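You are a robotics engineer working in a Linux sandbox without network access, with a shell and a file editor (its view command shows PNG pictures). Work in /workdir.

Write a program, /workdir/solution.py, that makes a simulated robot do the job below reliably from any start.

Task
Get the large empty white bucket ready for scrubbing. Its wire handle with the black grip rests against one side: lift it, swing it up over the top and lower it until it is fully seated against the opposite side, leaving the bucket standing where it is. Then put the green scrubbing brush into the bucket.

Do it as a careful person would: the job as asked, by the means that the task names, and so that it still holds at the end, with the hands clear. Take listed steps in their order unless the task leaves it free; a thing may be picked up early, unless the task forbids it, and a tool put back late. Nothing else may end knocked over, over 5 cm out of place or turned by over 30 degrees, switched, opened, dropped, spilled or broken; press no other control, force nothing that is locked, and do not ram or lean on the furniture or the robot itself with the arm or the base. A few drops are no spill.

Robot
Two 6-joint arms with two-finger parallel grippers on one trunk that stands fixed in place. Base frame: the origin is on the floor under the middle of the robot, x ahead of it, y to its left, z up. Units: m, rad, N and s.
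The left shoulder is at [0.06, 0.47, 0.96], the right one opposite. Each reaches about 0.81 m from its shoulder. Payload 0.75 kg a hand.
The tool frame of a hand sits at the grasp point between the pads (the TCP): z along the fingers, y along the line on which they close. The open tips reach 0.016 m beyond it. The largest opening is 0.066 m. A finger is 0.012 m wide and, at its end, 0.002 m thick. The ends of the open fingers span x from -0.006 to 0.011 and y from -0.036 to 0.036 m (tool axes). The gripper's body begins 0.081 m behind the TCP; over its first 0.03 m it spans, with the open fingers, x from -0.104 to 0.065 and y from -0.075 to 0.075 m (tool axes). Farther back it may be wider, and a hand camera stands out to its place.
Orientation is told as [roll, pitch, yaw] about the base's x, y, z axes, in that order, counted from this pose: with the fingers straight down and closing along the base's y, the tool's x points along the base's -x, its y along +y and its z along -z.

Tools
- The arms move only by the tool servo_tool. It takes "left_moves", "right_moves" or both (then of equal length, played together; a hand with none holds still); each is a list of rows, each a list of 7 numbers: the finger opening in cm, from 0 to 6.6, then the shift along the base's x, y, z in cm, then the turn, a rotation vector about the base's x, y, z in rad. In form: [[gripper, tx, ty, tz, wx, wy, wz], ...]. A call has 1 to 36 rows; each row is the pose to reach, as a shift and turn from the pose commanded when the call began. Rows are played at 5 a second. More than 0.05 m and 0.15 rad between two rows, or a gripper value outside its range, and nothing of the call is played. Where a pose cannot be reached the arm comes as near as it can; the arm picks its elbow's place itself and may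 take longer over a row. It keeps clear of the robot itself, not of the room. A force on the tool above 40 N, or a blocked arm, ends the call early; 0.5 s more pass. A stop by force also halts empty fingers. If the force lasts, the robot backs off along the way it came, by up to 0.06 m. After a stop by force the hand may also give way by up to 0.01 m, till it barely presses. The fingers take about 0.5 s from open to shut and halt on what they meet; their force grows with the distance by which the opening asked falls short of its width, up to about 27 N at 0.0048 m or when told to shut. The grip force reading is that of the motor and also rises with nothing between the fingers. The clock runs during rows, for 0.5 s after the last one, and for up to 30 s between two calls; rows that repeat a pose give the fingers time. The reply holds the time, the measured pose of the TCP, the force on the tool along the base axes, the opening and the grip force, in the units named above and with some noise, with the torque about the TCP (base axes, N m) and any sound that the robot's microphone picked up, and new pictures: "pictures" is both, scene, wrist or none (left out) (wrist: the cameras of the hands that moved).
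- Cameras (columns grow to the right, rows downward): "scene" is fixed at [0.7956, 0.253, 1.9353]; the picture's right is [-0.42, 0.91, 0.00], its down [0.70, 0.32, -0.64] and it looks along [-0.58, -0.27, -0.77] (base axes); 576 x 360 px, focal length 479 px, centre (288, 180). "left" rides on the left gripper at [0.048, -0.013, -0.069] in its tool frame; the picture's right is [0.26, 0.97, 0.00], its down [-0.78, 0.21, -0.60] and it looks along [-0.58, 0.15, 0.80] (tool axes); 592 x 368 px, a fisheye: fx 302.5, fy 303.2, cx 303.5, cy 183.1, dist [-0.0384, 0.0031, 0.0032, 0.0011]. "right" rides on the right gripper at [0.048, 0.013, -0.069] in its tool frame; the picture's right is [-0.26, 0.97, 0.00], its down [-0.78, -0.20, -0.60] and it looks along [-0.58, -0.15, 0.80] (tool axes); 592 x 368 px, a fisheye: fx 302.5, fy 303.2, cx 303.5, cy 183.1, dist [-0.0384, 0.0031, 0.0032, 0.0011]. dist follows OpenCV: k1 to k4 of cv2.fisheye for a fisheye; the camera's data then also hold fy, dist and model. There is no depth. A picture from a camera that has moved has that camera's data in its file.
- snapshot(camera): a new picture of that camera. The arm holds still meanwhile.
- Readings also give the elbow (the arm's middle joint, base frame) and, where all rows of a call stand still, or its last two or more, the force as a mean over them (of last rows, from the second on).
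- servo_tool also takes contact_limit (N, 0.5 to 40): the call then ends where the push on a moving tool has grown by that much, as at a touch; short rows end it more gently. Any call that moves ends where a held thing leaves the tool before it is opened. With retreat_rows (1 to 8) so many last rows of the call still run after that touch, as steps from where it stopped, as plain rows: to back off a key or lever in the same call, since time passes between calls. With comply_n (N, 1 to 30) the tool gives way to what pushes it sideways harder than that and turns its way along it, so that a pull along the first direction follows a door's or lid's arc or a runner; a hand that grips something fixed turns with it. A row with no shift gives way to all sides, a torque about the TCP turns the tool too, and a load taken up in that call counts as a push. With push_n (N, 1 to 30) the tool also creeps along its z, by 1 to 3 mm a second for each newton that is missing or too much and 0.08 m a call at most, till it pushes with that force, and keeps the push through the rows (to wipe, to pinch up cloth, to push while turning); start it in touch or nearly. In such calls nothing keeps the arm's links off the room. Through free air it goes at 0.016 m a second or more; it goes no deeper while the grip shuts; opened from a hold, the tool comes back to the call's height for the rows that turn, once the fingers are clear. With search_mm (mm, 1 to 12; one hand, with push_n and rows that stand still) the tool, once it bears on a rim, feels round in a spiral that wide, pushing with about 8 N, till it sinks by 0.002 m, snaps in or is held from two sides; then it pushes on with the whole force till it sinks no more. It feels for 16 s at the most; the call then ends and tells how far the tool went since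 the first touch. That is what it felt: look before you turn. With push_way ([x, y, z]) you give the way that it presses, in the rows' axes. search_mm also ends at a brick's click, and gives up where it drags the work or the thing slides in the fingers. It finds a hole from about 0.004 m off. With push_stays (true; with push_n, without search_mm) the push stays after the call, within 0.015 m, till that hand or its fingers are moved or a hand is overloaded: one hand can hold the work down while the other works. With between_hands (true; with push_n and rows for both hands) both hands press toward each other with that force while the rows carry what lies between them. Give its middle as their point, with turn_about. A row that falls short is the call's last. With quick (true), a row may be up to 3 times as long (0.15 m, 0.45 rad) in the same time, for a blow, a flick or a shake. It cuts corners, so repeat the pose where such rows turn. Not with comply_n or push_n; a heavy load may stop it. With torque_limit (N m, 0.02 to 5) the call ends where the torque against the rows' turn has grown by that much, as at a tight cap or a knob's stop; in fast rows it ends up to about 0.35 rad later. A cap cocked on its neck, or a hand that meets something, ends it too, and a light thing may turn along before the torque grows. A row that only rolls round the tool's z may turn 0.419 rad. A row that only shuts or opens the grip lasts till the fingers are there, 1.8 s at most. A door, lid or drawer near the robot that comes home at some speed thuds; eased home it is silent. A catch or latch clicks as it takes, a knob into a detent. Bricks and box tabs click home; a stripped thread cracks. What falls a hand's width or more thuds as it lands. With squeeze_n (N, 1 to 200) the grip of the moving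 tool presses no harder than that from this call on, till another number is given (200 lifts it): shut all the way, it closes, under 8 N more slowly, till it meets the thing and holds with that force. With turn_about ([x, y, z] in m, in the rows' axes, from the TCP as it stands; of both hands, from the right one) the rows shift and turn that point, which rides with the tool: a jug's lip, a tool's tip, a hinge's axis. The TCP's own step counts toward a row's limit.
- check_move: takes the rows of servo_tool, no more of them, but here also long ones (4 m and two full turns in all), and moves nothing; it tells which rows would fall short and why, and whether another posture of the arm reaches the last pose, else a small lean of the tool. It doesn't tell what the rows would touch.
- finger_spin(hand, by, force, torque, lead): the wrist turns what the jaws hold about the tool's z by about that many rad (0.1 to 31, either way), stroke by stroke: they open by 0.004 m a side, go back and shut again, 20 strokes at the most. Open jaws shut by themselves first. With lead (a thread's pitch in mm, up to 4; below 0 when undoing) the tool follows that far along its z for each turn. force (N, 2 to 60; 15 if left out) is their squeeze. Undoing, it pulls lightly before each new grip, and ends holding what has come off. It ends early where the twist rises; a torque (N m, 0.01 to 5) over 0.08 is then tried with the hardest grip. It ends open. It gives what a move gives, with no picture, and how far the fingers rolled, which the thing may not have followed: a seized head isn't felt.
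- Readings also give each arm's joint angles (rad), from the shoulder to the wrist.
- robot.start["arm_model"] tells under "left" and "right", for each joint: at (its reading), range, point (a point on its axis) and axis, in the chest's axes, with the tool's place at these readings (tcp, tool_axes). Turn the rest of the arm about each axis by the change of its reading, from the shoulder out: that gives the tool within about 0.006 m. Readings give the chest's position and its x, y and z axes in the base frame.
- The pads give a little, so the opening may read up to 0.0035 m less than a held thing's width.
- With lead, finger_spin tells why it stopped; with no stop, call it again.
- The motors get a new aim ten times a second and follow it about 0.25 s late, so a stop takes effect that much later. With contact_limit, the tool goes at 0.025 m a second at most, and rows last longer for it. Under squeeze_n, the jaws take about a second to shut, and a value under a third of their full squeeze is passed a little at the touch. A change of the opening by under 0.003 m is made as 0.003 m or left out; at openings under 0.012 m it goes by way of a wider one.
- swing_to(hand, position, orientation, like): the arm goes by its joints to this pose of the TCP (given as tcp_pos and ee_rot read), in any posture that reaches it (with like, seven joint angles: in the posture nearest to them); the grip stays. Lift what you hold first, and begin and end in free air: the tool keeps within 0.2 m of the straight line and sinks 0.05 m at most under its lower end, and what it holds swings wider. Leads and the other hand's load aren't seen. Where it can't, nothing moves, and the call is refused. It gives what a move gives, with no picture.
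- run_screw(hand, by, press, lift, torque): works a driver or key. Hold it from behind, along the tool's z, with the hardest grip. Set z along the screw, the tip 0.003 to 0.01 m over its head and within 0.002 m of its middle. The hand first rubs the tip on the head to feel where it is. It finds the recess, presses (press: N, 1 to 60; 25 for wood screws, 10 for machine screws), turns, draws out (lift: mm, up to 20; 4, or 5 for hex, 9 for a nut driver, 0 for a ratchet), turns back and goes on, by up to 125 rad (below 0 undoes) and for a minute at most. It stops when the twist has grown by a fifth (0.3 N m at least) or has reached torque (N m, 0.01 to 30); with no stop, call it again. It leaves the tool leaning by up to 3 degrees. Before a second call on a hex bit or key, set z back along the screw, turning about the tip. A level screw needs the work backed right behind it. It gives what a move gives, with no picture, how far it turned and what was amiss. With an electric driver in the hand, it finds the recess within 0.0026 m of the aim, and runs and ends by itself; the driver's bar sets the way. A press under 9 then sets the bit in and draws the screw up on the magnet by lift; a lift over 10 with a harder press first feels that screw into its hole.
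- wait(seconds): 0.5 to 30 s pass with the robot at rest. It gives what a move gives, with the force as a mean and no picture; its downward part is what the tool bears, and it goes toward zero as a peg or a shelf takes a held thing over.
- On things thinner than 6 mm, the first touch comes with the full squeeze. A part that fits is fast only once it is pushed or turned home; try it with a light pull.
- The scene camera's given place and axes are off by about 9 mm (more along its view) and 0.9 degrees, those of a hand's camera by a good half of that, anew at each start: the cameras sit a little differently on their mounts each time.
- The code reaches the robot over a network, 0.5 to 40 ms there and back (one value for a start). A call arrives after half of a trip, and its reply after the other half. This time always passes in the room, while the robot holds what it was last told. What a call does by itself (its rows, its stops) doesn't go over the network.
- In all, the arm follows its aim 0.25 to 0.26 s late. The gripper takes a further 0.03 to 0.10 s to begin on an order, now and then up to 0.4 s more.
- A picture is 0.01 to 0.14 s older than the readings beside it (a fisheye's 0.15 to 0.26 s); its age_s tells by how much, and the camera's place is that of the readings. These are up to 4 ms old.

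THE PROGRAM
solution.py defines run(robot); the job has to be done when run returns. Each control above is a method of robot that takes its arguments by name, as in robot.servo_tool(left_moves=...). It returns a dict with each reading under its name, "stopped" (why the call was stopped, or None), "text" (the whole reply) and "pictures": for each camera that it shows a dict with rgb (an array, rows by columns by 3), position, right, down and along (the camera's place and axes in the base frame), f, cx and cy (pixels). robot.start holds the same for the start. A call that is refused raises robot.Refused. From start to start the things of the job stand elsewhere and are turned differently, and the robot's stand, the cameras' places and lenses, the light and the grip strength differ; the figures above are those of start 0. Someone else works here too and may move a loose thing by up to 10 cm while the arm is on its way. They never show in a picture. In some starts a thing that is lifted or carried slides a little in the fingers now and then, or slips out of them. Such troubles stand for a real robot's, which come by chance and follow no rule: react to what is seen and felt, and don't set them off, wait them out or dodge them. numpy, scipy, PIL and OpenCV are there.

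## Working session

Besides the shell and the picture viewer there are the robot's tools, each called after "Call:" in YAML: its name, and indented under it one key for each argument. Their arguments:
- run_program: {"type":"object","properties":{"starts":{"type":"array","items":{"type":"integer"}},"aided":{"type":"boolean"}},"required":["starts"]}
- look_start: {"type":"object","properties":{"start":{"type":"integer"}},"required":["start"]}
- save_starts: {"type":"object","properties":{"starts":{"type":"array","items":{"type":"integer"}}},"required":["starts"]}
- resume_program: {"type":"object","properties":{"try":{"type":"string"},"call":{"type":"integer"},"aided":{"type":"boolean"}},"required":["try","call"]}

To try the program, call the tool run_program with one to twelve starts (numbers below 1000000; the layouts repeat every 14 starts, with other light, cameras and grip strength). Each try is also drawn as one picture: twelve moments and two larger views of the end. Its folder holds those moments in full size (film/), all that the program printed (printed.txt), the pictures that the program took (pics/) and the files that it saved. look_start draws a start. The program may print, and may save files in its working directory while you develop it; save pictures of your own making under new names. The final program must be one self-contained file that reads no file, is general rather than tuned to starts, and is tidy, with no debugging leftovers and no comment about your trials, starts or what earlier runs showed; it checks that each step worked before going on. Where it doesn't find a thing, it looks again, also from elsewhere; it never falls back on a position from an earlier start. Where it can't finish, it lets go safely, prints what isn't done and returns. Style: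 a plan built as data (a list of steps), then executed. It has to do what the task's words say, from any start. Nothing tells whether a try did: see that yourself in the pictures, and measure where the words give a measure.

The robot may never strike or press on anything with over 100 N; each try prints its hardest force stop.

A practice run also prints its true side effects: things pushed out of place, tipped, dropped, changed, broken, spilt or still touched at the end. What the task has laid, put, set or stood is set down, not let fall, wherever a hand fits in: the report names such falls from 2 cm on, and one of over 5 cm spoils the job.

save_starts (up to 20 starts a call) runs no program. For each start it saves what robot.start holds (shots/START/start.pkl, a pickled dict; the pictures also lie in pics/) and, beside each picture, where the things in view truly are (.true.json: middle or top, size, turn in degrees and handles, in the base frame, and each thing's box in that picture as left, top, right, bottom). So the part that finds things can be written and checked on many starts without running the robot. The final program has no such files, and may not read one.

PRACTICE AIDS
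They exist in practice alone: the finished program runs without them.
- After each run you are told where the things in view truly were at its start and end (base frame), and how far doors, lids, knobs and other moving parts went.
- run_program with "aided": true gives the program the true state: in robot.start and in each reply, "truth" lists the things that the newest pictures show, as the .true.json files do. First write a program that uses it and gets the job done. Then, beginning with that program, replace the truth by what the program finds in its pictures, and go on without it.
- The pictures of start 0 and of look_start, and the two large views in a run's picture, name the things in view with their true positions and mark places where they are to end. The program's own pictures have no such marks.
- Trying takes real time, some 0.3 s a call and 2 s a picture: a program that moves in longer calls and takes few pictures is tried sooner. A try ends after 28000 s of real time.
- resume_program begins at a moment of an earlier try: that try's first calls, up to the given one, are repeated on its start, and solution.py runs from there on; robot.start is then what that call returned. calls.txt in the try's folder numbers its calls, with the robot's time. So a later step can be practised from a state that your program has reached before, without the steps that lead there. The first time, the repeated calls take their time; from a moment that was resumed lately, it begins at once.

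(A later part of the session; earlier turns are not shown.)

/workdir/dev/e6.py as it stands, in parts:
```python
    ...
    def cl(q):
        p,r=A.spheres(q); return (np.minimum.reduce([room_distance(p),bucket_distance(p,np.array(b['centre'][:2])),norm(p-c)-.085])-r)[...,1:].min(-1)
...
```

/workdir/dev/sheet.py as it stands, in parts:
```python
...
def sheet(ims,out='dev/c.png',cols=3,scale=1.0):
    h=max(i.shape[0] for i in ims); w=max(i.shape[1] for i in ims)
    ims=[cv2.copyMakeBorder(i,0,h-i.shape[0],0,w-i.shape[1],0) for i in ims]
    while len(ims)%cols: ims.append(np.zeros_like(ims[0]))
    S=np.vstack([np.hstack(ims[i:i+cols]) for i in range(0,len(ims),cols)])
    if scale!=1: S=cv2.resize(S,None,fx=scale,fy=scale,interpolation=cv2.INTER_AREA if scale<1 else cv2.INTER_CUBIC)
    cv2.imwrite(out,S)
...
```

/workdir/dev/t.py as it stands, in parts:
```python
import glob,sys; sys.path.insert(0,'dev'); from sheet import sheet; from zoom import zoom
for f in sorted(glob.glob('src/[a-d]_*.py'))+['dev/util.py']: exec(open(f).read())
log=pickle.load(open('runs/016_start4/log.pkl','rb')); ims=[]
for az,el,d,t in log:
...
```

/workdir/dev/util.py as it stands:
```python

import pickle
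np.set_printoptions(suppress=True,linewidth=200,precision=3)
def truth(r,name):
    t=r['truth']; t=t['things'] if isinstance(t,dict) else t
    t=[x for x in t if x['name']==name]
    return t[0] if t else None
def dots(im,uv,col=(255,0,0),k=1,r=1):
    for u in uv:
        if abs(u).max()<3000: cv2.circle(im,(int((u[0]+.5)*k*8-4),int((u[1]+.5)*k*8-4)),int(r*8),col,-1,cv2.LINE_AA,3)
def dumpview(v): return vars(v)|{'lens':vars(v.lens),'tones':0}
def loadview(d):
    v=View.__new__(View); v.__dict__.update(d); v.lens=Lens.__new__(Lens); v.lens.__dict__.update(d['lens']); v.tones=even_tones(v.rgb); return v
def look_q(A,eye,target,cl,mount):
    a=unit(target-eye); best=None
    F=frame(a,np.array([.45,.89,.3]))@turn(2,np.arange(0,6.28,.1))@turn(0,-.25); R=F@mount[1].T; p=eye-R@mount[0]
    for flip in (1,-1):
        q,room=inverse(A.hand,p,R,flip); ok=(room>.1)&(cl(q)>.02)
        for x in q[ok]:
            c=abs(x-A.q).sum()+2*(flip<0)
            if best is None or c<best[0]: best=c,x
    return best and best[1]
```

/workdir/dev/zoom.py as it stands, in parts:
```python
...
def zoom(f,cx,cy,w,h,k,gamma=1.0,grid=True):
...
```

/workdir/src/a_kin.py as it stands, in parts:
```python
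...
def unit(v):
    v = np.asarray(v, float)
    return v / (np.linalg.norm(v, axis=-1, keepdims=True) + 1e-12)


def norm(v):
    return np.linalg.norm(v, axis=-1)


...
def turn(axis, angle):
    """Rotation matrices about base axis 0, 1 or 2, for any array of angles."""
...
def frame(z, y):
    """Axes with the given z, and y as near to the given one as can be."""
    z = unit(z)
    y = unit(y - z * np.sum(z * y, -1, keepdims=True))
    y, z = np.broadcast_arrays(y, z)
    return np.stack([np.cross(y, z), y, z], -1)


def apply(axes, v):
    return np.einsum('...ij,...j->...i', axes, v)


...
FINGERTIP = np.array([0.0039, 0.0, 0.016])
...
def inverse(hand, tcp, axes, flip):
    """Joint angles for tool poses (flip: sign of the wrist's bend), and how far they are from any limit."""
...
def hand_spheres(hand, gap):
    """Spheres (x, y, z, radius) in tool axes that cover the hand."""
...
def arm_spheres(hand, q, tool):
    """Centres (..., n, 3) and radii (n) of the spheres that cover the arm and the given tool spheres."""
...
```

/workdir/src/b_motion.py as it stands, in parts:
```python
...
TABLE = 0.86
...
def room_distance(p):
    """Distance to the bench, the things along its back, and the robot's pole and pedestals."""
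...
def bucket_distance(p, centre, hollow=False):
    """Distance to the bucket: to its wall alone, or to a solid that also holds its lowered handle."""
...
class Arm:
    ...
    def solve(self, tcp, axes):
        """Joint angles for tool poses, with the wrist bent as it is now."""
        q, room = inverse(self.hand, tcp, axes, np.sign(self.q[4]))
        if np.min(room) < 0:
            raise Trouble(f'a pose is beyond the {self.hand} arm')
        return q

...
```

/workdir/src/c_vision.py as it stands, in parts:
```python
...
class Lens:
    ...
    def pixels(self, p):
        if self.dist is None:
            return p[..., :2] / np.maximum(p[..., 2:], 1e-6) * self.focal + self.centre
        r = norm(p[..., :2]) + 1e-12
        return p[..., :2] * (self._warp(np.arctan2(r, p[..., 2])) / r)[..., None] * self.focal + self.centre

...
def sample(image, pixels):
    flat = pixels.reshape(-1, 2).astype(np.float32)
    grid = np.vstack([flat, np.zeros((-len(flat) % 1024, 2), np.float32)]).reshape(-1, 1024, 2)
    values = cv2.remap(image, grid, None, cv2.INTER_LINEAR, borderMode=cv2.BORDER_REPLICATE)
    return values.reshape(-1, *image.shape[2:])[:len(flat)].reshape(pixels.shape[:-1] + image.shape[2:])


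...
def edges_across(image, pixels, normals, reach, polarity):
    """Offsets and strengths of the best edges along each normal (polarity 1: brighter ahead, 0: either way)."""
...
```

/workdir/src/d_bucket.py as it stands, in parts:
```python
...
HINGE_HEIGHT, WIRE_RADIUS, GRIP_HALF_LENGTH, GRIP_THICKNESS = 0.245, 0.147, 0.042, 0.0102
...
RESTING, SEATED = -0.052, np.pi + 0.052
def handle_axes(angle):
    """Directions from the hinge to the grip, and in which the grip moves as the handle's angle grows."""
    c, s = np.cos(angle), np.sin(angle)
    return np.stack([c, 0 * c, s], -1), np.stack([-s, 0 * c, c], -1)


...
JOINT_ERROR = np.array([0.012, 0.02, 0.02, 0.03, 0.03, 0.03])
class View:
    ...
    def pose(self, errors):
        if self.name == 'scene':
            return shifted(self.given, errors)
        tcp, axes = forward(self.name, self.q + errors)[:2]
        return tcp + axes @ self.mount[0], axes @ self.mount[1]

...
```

View /workdir/dev/c.png

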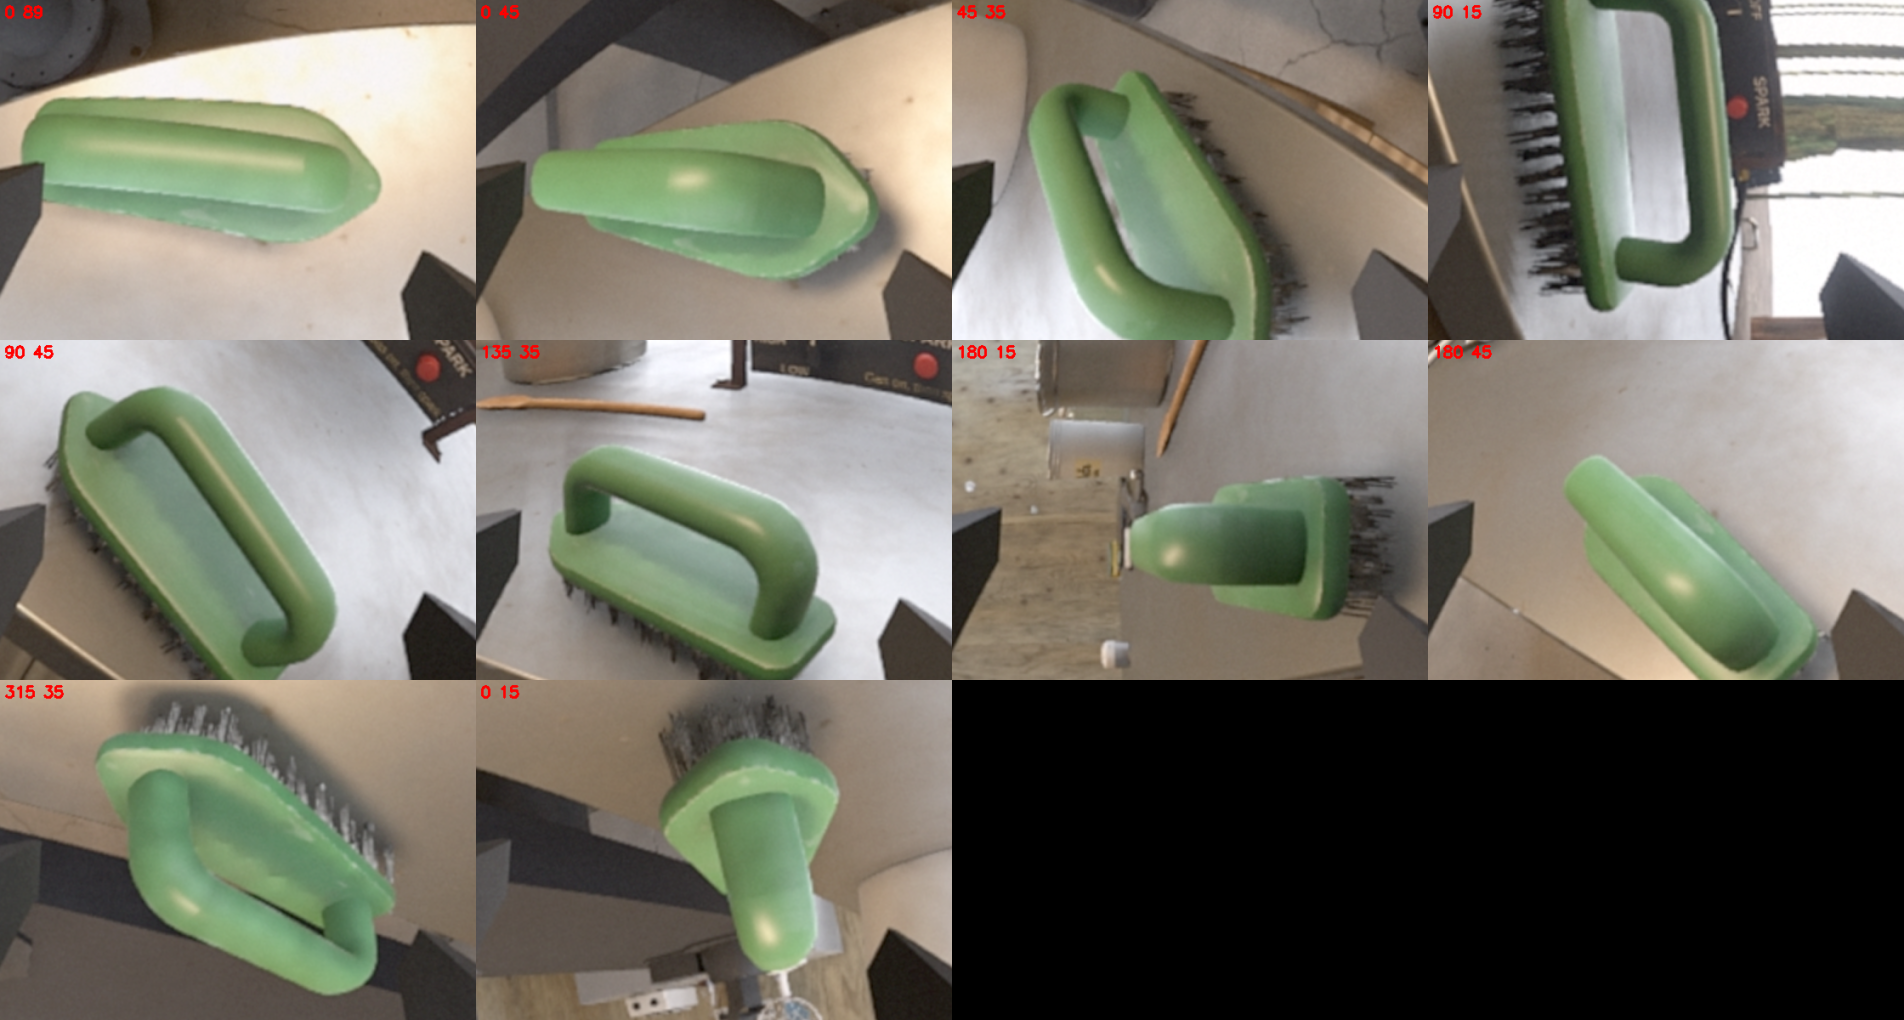

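```bash
cd /workdir; cat > dev/brushfit.py <<'EOF'
import glob,sys; sys.path.insert(0,'dev'); from sheet import sheet; from zoom import zoom
for f in sorted(glob.glob('src/[a-d]_*.py'))+['dev/util.py']: exec(open(f).read())
log=pickle.load(open('runs/016_start4/log.pkl','rb'))
P0=dict(x0=-.080,w0=.018,xa=-.073,wa=.026,x1=.040,w1=.0315,xb=.052,wb=.029,x2=.081,w2=.005,z0=.022,z1=.036,xr=-.064,xf=.052,zt=.075,rc=.016,a=.0135,b=.0088,lr=0.,lf=0.)
N=list(P0); p0=np.array([P0[k] for k in N])
def pieces(p):
    d=dict(zip(N,p)); g=type('o',(),d)
    o=[(g.x0,g.w0),(g.xa,g.wa),(g.x1,g.w1),(g.xb,g.wb),(g.x2,g.w2)]
    base=np.array([[x,s*w,z] for x,w in o for s in(-1,1) for z in(g.z0,g.z1)])
    t=np.linspace(0,2*np.pi,12,endpoint=False)[:,None]
    def sec(x,z,a): n=np.array([np.sin(a),0,np.cos(a)]); return np.array([x,0,z])+g.a*np.sin(t)*Y+g.b*np.cos(t)*n
    S=[sec(g.xr+g.lr,g.z1,-np.pi/2)]+[sec(g.xr+g.rc+g.rc*np.sin(a),g.zt-g.rc+g.rc*np.cos(a),a) for a in np.radians([-90,-60,-30,0])]+[sec(g.xf-g.rc+g.rc*np.sin(a),g.zt-g.rc+g.rc*np.cos(a),a) for a in np.radians([0,30,60,90])]+[sec(g.xf+g.lf,g.z1,np.pi/2)]
    return [base]+[np.vstack(S[i:j]) for i,j in((0,2),(1,5),(4,6),(5,9),(8,10))]
def outline(PC,eye):
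    F=frame(np.array([0,0,.05])-eye,np.array([.3,.9,.1]))
    def flat(p): p=(p-eye)@F; return p[:,:2]/np.maximum(p[:,2:],1e-3)
    H=[cv2.convexHull(flat(p).astype(np.float32),returnPoints=False)[:,0] for p in PC]; out=[];o=0
    for k,(p,h) in enumerate(zip(PC,H)):
        for i,j in zip(h,np.roll(h,-1)):
            L=norm(p[j]-p[i]); n=int(L/.004)+1
            for t in (np.arange(n)+.5)/n: out.append((o+i,o+j,t,L/n/.004,k))
        o+=len(p)
    out=np.array(out); A=np.vstack(PC); i,j=out[:,0].astype(int),out[:,1].astype(int); pts=A[i]+(A[j]-A[i])*out[:,2:3]; u=flat(pts); keep=np.ones(len(u),bool)
    for k,(p,h) in enumerate(zip(PC,H)):
        a=flat(p[h]); e=unit(np.roll(a,-1,0)-a); d=u[:,None]-a
        keep&=~(((e[:,0]*d[...,1]-e[:,1]*d[...,0])>-.001).all(1)&(out[:,4]!=k))
    return i[keep],j[keep],out[keep,2:3],out[keep,3]
def green(rgb):
    f=cv2.GaussianBlur(rgb.astype(np.float32),(0,0),.7); return np.clip((f[...,1]-np.maximum(f[...,0],f[...,2]))/(f[...,1]+15)/.16,0,1)
V=[loadview(d) for _,_,d,_ in log]; G=[green(v.rgb)[...,None].repeat(3,2) for v in V]
Rb=turn(2,np.radians(71)); tb=np.array([.391,.277,.86]); n=len(p0)
x=np.r_[p0,np.zeros(6+6*len(V))]; sig=np.r_[[.006]*n,JOINT_ERROR,np.tile(JOINT_ERROR*.3,len(V))]; m=x.copy()
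def proj(x,k,o):
    A=np.vstack(pieces(x[:n])); i,j,t,w=o; return V[k].pixels(x[n:n+6]+x[n+6+6*k:n+12+6*k],(A[i]+(A[j]-A[i])*t)@Rb.T+tb)
for it,reach in enumerate([25,25,20,15,10,8,6,4,4,3,3,3]):
    J=[];r=[];W=[]
    for k,v in enumerate(V):
        eye=(v.pose(x[n:n+6]+x[n+6+6*k:n+12+6*k])[0]-tb)@Rb; o=outline(pieces(x[:n]),eye); uv=proj(x,k,o); nr=unit(proj(x,k,(o[0],o[1],o[2]+1e-3,0))-uv)[:,::-1]*[1,-1]
        s,q=edges_across(G[k],uv,nr,reach,-np.ones(len(uv))); s,q=s[:,0],q[:,0]*(sample(v.blind,uv)<.5)
        Jk=np.zeros((len(uv),len(x)))
        for i in np.r_[(0 if it>2 else n):n+6,n+6+6*k:n+12+6*k]:
            d=x.copy(); d[i]+=1e-5; Jk[:,i]=((proj(d,k,o)-uv)*nr).sum(1)*1e5
        J.append(Jk); r.append(s); W.append((q>.5)*o[3]/(1+(s/(reach/3))**2))
    J,r,W=map(np.concatenate,(J,r,W)); x+=np.linalg.solve((J.T*W)@J+np.diag(sig**-2),J.T@(W*r)+(m-x)/sig**2); print(it,np.sqrt((W*r*r).sum()/W.sum()),W.sum())
print({k:round(float(v),4) for k,v in zip(N,x)}); print(x[n:].reshape(-1,6)*1000)
ims=[]
for k,v in enumerate(V):
    eye=(v.pose(x[n:n+6]+x[n+6+6*k:n+12+6*k])[0]-tb)@Rb; uv=proj(x,k,outline(pieces(x[:n]),eye)); im=cv2.resize(v.rgb[...,::-1],None,fx=2,fy=2); dots(im,uv,(0,0,255),2); ims.append(zoom(im,*uv.mean(0)*2,560,400,1,.7,False))
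sheet(ims,cols=4,scale=.85)
EOF
python3 dev/brushfit.py
```

```text
0 10.698172908806654 310.2400467040858
1 6.115822028493895 647.5247244750813
2 3.6602999201451514 844.8584610241571
3 2.352196004323864 900.9445779009976
4 1.3337450081654203 951.2181250720438
5 0.8543074238914117 1015.1024581992427
6 0.6446706171390151 998.0296804901839
7 0.5066765240197643 947.3997028114723
8 0.4970245031410502 949.912020458042
9 0.4470239081428636 898.110579827467
10 0.44559573591066076 898.638854691115
11 0.44712590100665545 898.3511136175819
{'x0': -0.0803, 'w0': 0.0167, 'xa': -0.0718, 'wa': 0.024, 'x1': 0.0415, 'w1': 0.0316, 'xb': 0.0579, 'wb': 0.0273, 'x2': 0.0837, 'w2': 0.006, 'z0': 0.0171, 'z1': 0.0251, 'xr': -0.0664, 'xf': 0.0525, 'zt': 0.0675, 'rc': 0.0182, 'a': 0.0137, 'b': 0.0089, 'lr': 0.0041, 'lf': 0.005}
[[-19.748  14.878 -11.015  63.171   9.322 -15.254]
 [ -0.019  -3.364  -1.674   8.318   2.502   2.321]
 [  0.431   2.277  -0.398   9.679  -2.281  -4.902]
 [ -0.881 -13.712 -12.828 -35.335  18.044   7.024]
 [  1.892   2.022   2.366  -2.92   -7.004   3.579]
 [  2.065   4.727   7.828  -1.499   3.902   4.579]
 [ -1.864  -2.486   3.645   1.391  -1.913   1.228]
 [ -1.006   3.161  -6.319   4.67   -0.429  -7.256]
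 [ -0.27    0.025   0.396   4.085  -1.379   3.112]
 [  2.813   8.135   1.991   3.709  -1.002  -3.415]
 [ -4.94    0.555   4.001  13.586  -9.601  -7.641]]
```

View /workdir/dev/c.png

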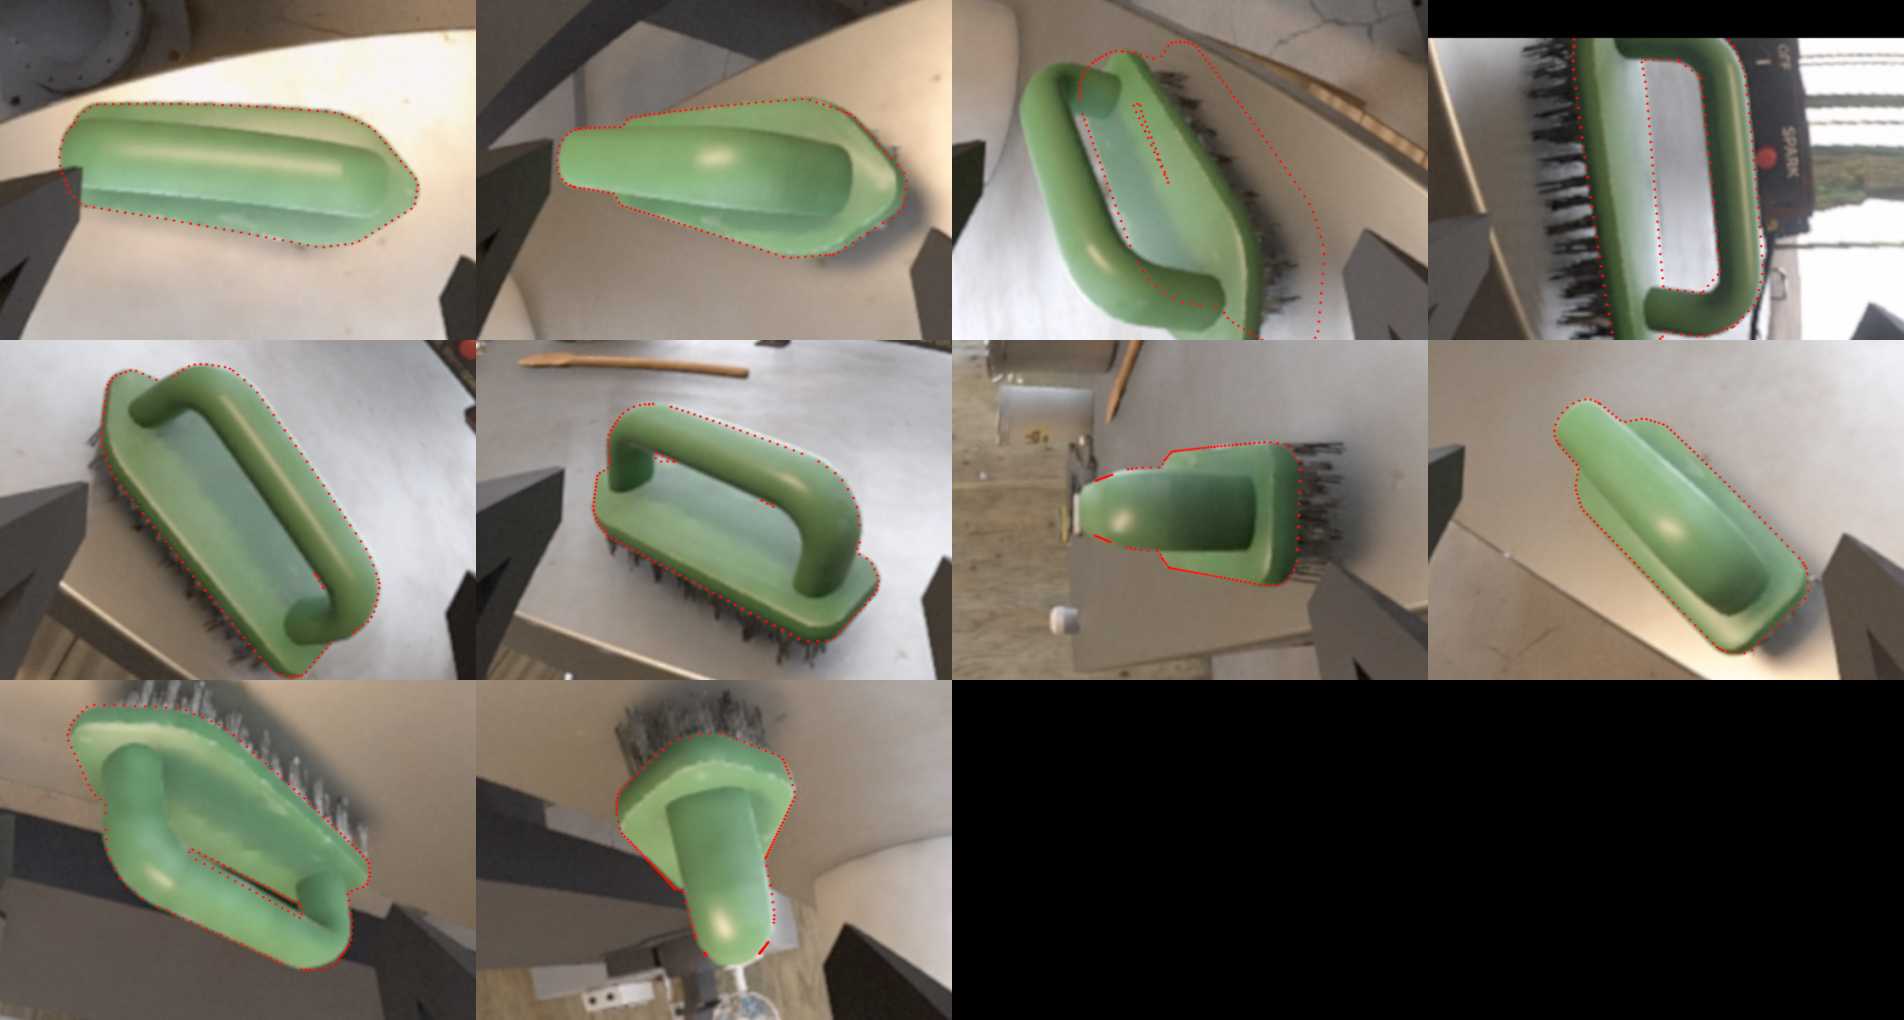

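```bash
cd /workdir; cat > dev/sw0.py <<'EOF'
import glob,sys,json,time,itertools
for f in sorted(glob.glob('src/[a-d]_*.py'))+['dev/util.py']: exec(open(f).read())
LAY=[]
for s in range(14):
    T={t['name']:t for t in json.load(open(f'shots/{s}/pics/000_scene.true.json'))['things']}
    LAY.append((np.array(T['bucket']['centre'][:2]),np.radians(T['bucket']['yaw']-90),np.array(T['scrubbing brush']['centre'][:2]),np.radians(T['scrubbing brush']['yaw'])))
def wire_pose(side,style,angle,rad=.143,back=0.):
    # style (...,2,3): ends x (azimuth, slant, dip)
    t=np.clip((angle-.4)/(np.pi-.8),0,1)[...,None]
    az,sl,dip=np.moveaxis(style[...,0,:]*(1-t)+style[...,1,:]*t,-1,0)
    e,n=handle_axes(angle); a=side*Y
    out=np.cos(az)[...,None]*e+np.sin(az)[...,None]*a
    z=-(np.cos(az+sl)[...,None]*e+np.sin(az+sl)[...,None]*a)
    y=-side*n
    z=z*np.cos(dip)[...,None]-n*np.sin(dip)[...,None]
    R=frame(z,y)
    tip=HINGE_HEIGHT*Z+rad*out
    return tip-apply(R,FINGERTIP+np.multiply.outer(back,Z)),R
def search(c,yaw,ends0,ends1):
    res=[]; H=turn(2,yaw); O=np.r_[c,TABLE]
    S=np.array([[a,b] for a in ends0 for b in ends1])[:,None]
    ang=np.r_[RESTING,np.linspace(RESTING,SEATED,14),SEATED]; back=np.r_[.05,np.zeros(14),.03]
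    for side in(1,-1):
        p,R=wire_pose(side,S,ang,back=back); p=p@H.T+O; R=H@R
        for h in('left','right'):
            for flip in(1,-1):
                q,room=inverse(h,p,R,flip); room=room.min(1); jump=abs(np.diff(q,axis=1)).max((1,2)); ok=np.flatnonzero((room>0)&(jump<.9))
                if not len(ok): continue
                P,r=arm_spheres(h,q[ok],hand_spheres(h,.066)[:12]); cl=(np.minimum(room_distance(P)[...,:],bucket_distance(P,c))-r)[...,1:].min((1,2))
                s=S[ok,0]; pen=(abs(s[...,0]-.7)*.6+abs(s[...,1])*.5+abs(s[...,2])*.8)@[1,.7]
                sc=np.minimum(room[ok],.25)*4+np.minimum(cl,.03)*40-pen-10*(cl<.01); i=sc.argmax()
                res.append((sc[i],h,side,flip,s[i].ravel(),room[ok][i],cl[i]))
    return sorted(res,key=lambda r:-r[0])
E0=np.array(list(itertools.product([.5,.7,.9,1.1],[-.3,0,.3,.55],[0,.25]))); E1=E0*[1,1,-1]
if __name__=='__main__':
  p,R=wire_pose(1,np.array([[.7,0,0]]*2),np.array(0.)); print(R)
  for k,(c,yaw,_,_) in enumerate(LAY):
    t=time.time(); r=search(c,yaw,E0,E1); print(k,c,'%.0f'%np.degrees(yaw%6.283),'t %.1f'%(time.time()-t))
    for x in r[:2]: print('     %.2f'%x[0],*x[1:5],'room %.2f cl %.3f'%x[5:])
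EOF
python3 dev/sw0.py
```

```text
[[-0.644  0.    -0.765]
 [ 0.765  0.    -0.644]
 [ 0.    -1.    -0.   ]]
0 [ 0.458 -0.17 ] 178 t 0.1
     1.66 right 1 1 [ 0.5 -0.3  0.   1.1  0.3 -0. ] room 0.31 cl 0.058
     1.41 right 1 -1 [ 0.7   0.3   0.    1.1   0.55 -0.  ] room 0.18 cl 0.046
1 [ 0.437 -0.142] 182 t 0.1
     1.84 left -1 1 [ 0.7   0.    0.    1.1   0.55 -0.  ] room 0.41 cl 0.046
     1.66 right 1 1 [ 0.5 -0.3  0.   1.1  0.3 -0. ] room 0.31 cl 0.058
2 [0.372 0.032] 164 t 0.2
     2.12 right 1 1 [ 0.7  0.   0.   0.9  0.  -0. ] room 0.53 cl 0.067
     1.57 left -1 1 [ 0.5  -0.3   0.    1.1   0.55 -0.  ] room 0.40 cl 0.046
3 [ 0.444 -0.087] 127 t 0.2
     2.20 right 1 1 [ 0.7  0.   0.   0.7  0.  -0. ] room 0.38 cl 0.063
     1.32 right 1 -1 [ 1.1   0.55  0.    1.1   0.55 -0.  ] room 0.29 cl 0.046
4 [ 0.482 -0.099] 115 t 0.2
     2.20 right 1 1 [ 0.7  0.   0.   0.7  0.  -0. ] room 0.29 cl 0.067
     1.60 right 1 -1 [ 1.1   0.    0.    1.1   0.55 -0.  ] room 0.25 cl 0.046
5 [ 0.437 -0.084] 151 t 0.2
     2.20 right 1 1 [ 0.7  0.   0.   0.7  0.  -0. ] room 0.31 cl 0.067
     1.52 right 1 -1 [ 1.1   0.55  0.    1.1   0.   -0.  ] room 0.27 cl 0.050
6 [ 0.438 -0.015] 193 t 0.1
     2.03 left -1 1 [ 0.7  0.   0.   1.1  0.  -0. ] room 0.57 cl 0.067
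     1.54 left -1 -1 [ 1.1  0.3  0.   1.1  0.3 -0. ] room 0.32 cl 0.058
7 [ 0.445 -0.079] 120 t 0.2
     2.20 right 1 1 [ 0.7  0.   0.   0.7  0.  -0. ] room 0.28 cl 0.067
     1.57 right 1 -1 [ 0.9   0.3   0.    1.1   0.55 -0.  ] room 0.34 cl 0.046
8 [ 0.442 -0.084] 126 t 0.2
     2.20 right 1 1 [ 0.7  0.   0.   0.7  0.  -0. ] room 0.36 cl 0.063
     1.45 right 1 -1 [ 1.1   0.3   0.    1.1   0.55 -0.  ] room 0.26 cl 0.046
9 [ 0.49  -0.046] 111 t 0.1
     2.08 right 1 1 [ 0.9  0.   0.   0.7  0.  -0. ] room 0.32 cl 0.067
     1.54 right 1 -1 [ 1.1  0.3  0.   1.1  0.3 -0. ] room 0.35 cl 0.058
10 [ 0.405 -0.015] 207 t 0.2
     2.20 left -1 1 [ 0.7  0.   0.   0.7  0.  -0. ] room 0.46 cl 0.045
     1.37 left -1 -1 [ 1.1   0.55  0.    1.1   0.3  -0.  ] room 0.24 cl 0.050
11 [ 0.381 -0.079] 192 t 0.1
     2.12 left -1 1 [ 0.7  0.   0.   0.9  0.  -0. ] room 0.32 cl 0.067
     1.66 right 1 1 [ 0.5 -0.3  0.   1.1  0.3 -0. ] room 0.30 cl 0.058
12 [ 0.479 -0.095] 143 t 0.2
     2.20 right 1 1 [ 0.7  0.   0.   0.7  0.  -0. ] room 0.40 cl 0.067
     1.41 right 1 -1 [ 1.1   0.55  0.    1.1   0.3  -0.  ] room 0.30 cl 0.050
13 [0.46 0.01] 243 t 0.1
     2.08 left -1 1 [ 0.9  0.   0.   0.7  0.  -0. ] room 0.36 cl 0.067
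     1.62 left -1 -1 [ 1.1  0.   0.   1.1  0.3 -0. ] room 0.23 cl 0.058
```

```bash
cd /workdir; cat > dev/t.py <<'EOF'
import glob,sys; sys.path.insert(0,'dev'); from sheet import sheet; from zoom import zoom
for f in sorted(glob.glob('src/[a-d]_*.py'))+['dev/util.py']: exec(open(f).read())
log=pickle.load(open('runs/015_start3/log.pkl','rb')); ims=[]
for k in (0,3,24,25):
    v=loadview(log[k][1]); ims.append(zoom(v.rgb[...,::-1].copy(),340 if k<10 else 230,130,900,560,2.2,.55,False))
print(sorted(glob.glob('runs/009_start13/pics/*left.png')))
for f in sorted(glob.glob('runs/009_start13/pics/*left.png'))[1:3]: ims.append(zoom(f,296,184,900,560,1.5,.55,False))
sheet(ims,cols=2)
EOF
python3 dev/t.py
```

```text
['runs/009_start13/pics/000_left.png', 'runs/009_start13/pics/002_left.png', 'runs/009_start13/pics/004_left.png', 'runs/009_start13/pics/009_left.png', 'runs/009_start13/pics/013_left.png', 'runs/009_start13/pics/016_left.png', 'runs/009_start13/pics/018_left.png', 'runs/009_start13/pics/020_left.png', 'runs/009_start13/pics/022_left.png', 'runs/009_start13/pics/025_left.png', 'runs/009_start13/pics/027_left.png', 'runs/009_start13/pics/029_left.png', 'runs/009_start13/pics/031_left.png', 'runs/009_start13/pics/034_left.png', 'runs/009_start13/pics/036_left.png', 'runs/009_start13/pics/038_left.png', 'runs/009_start13/pics/040_left.png', 'runs/009_start13/pics/043_left.png', 'runs/009_start13/pics/045_left.png', 'runs/009_start13/pics/049_left.png', 'runs/009_start13/pics/052_left.png', 'runs/009_start13/pics/054_left.png', 'runs/009_start13/pics/056_left.png', 'runs/009_start13/pics/058_left.png', 'runs/009_start13/pics/061_left.png']
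```

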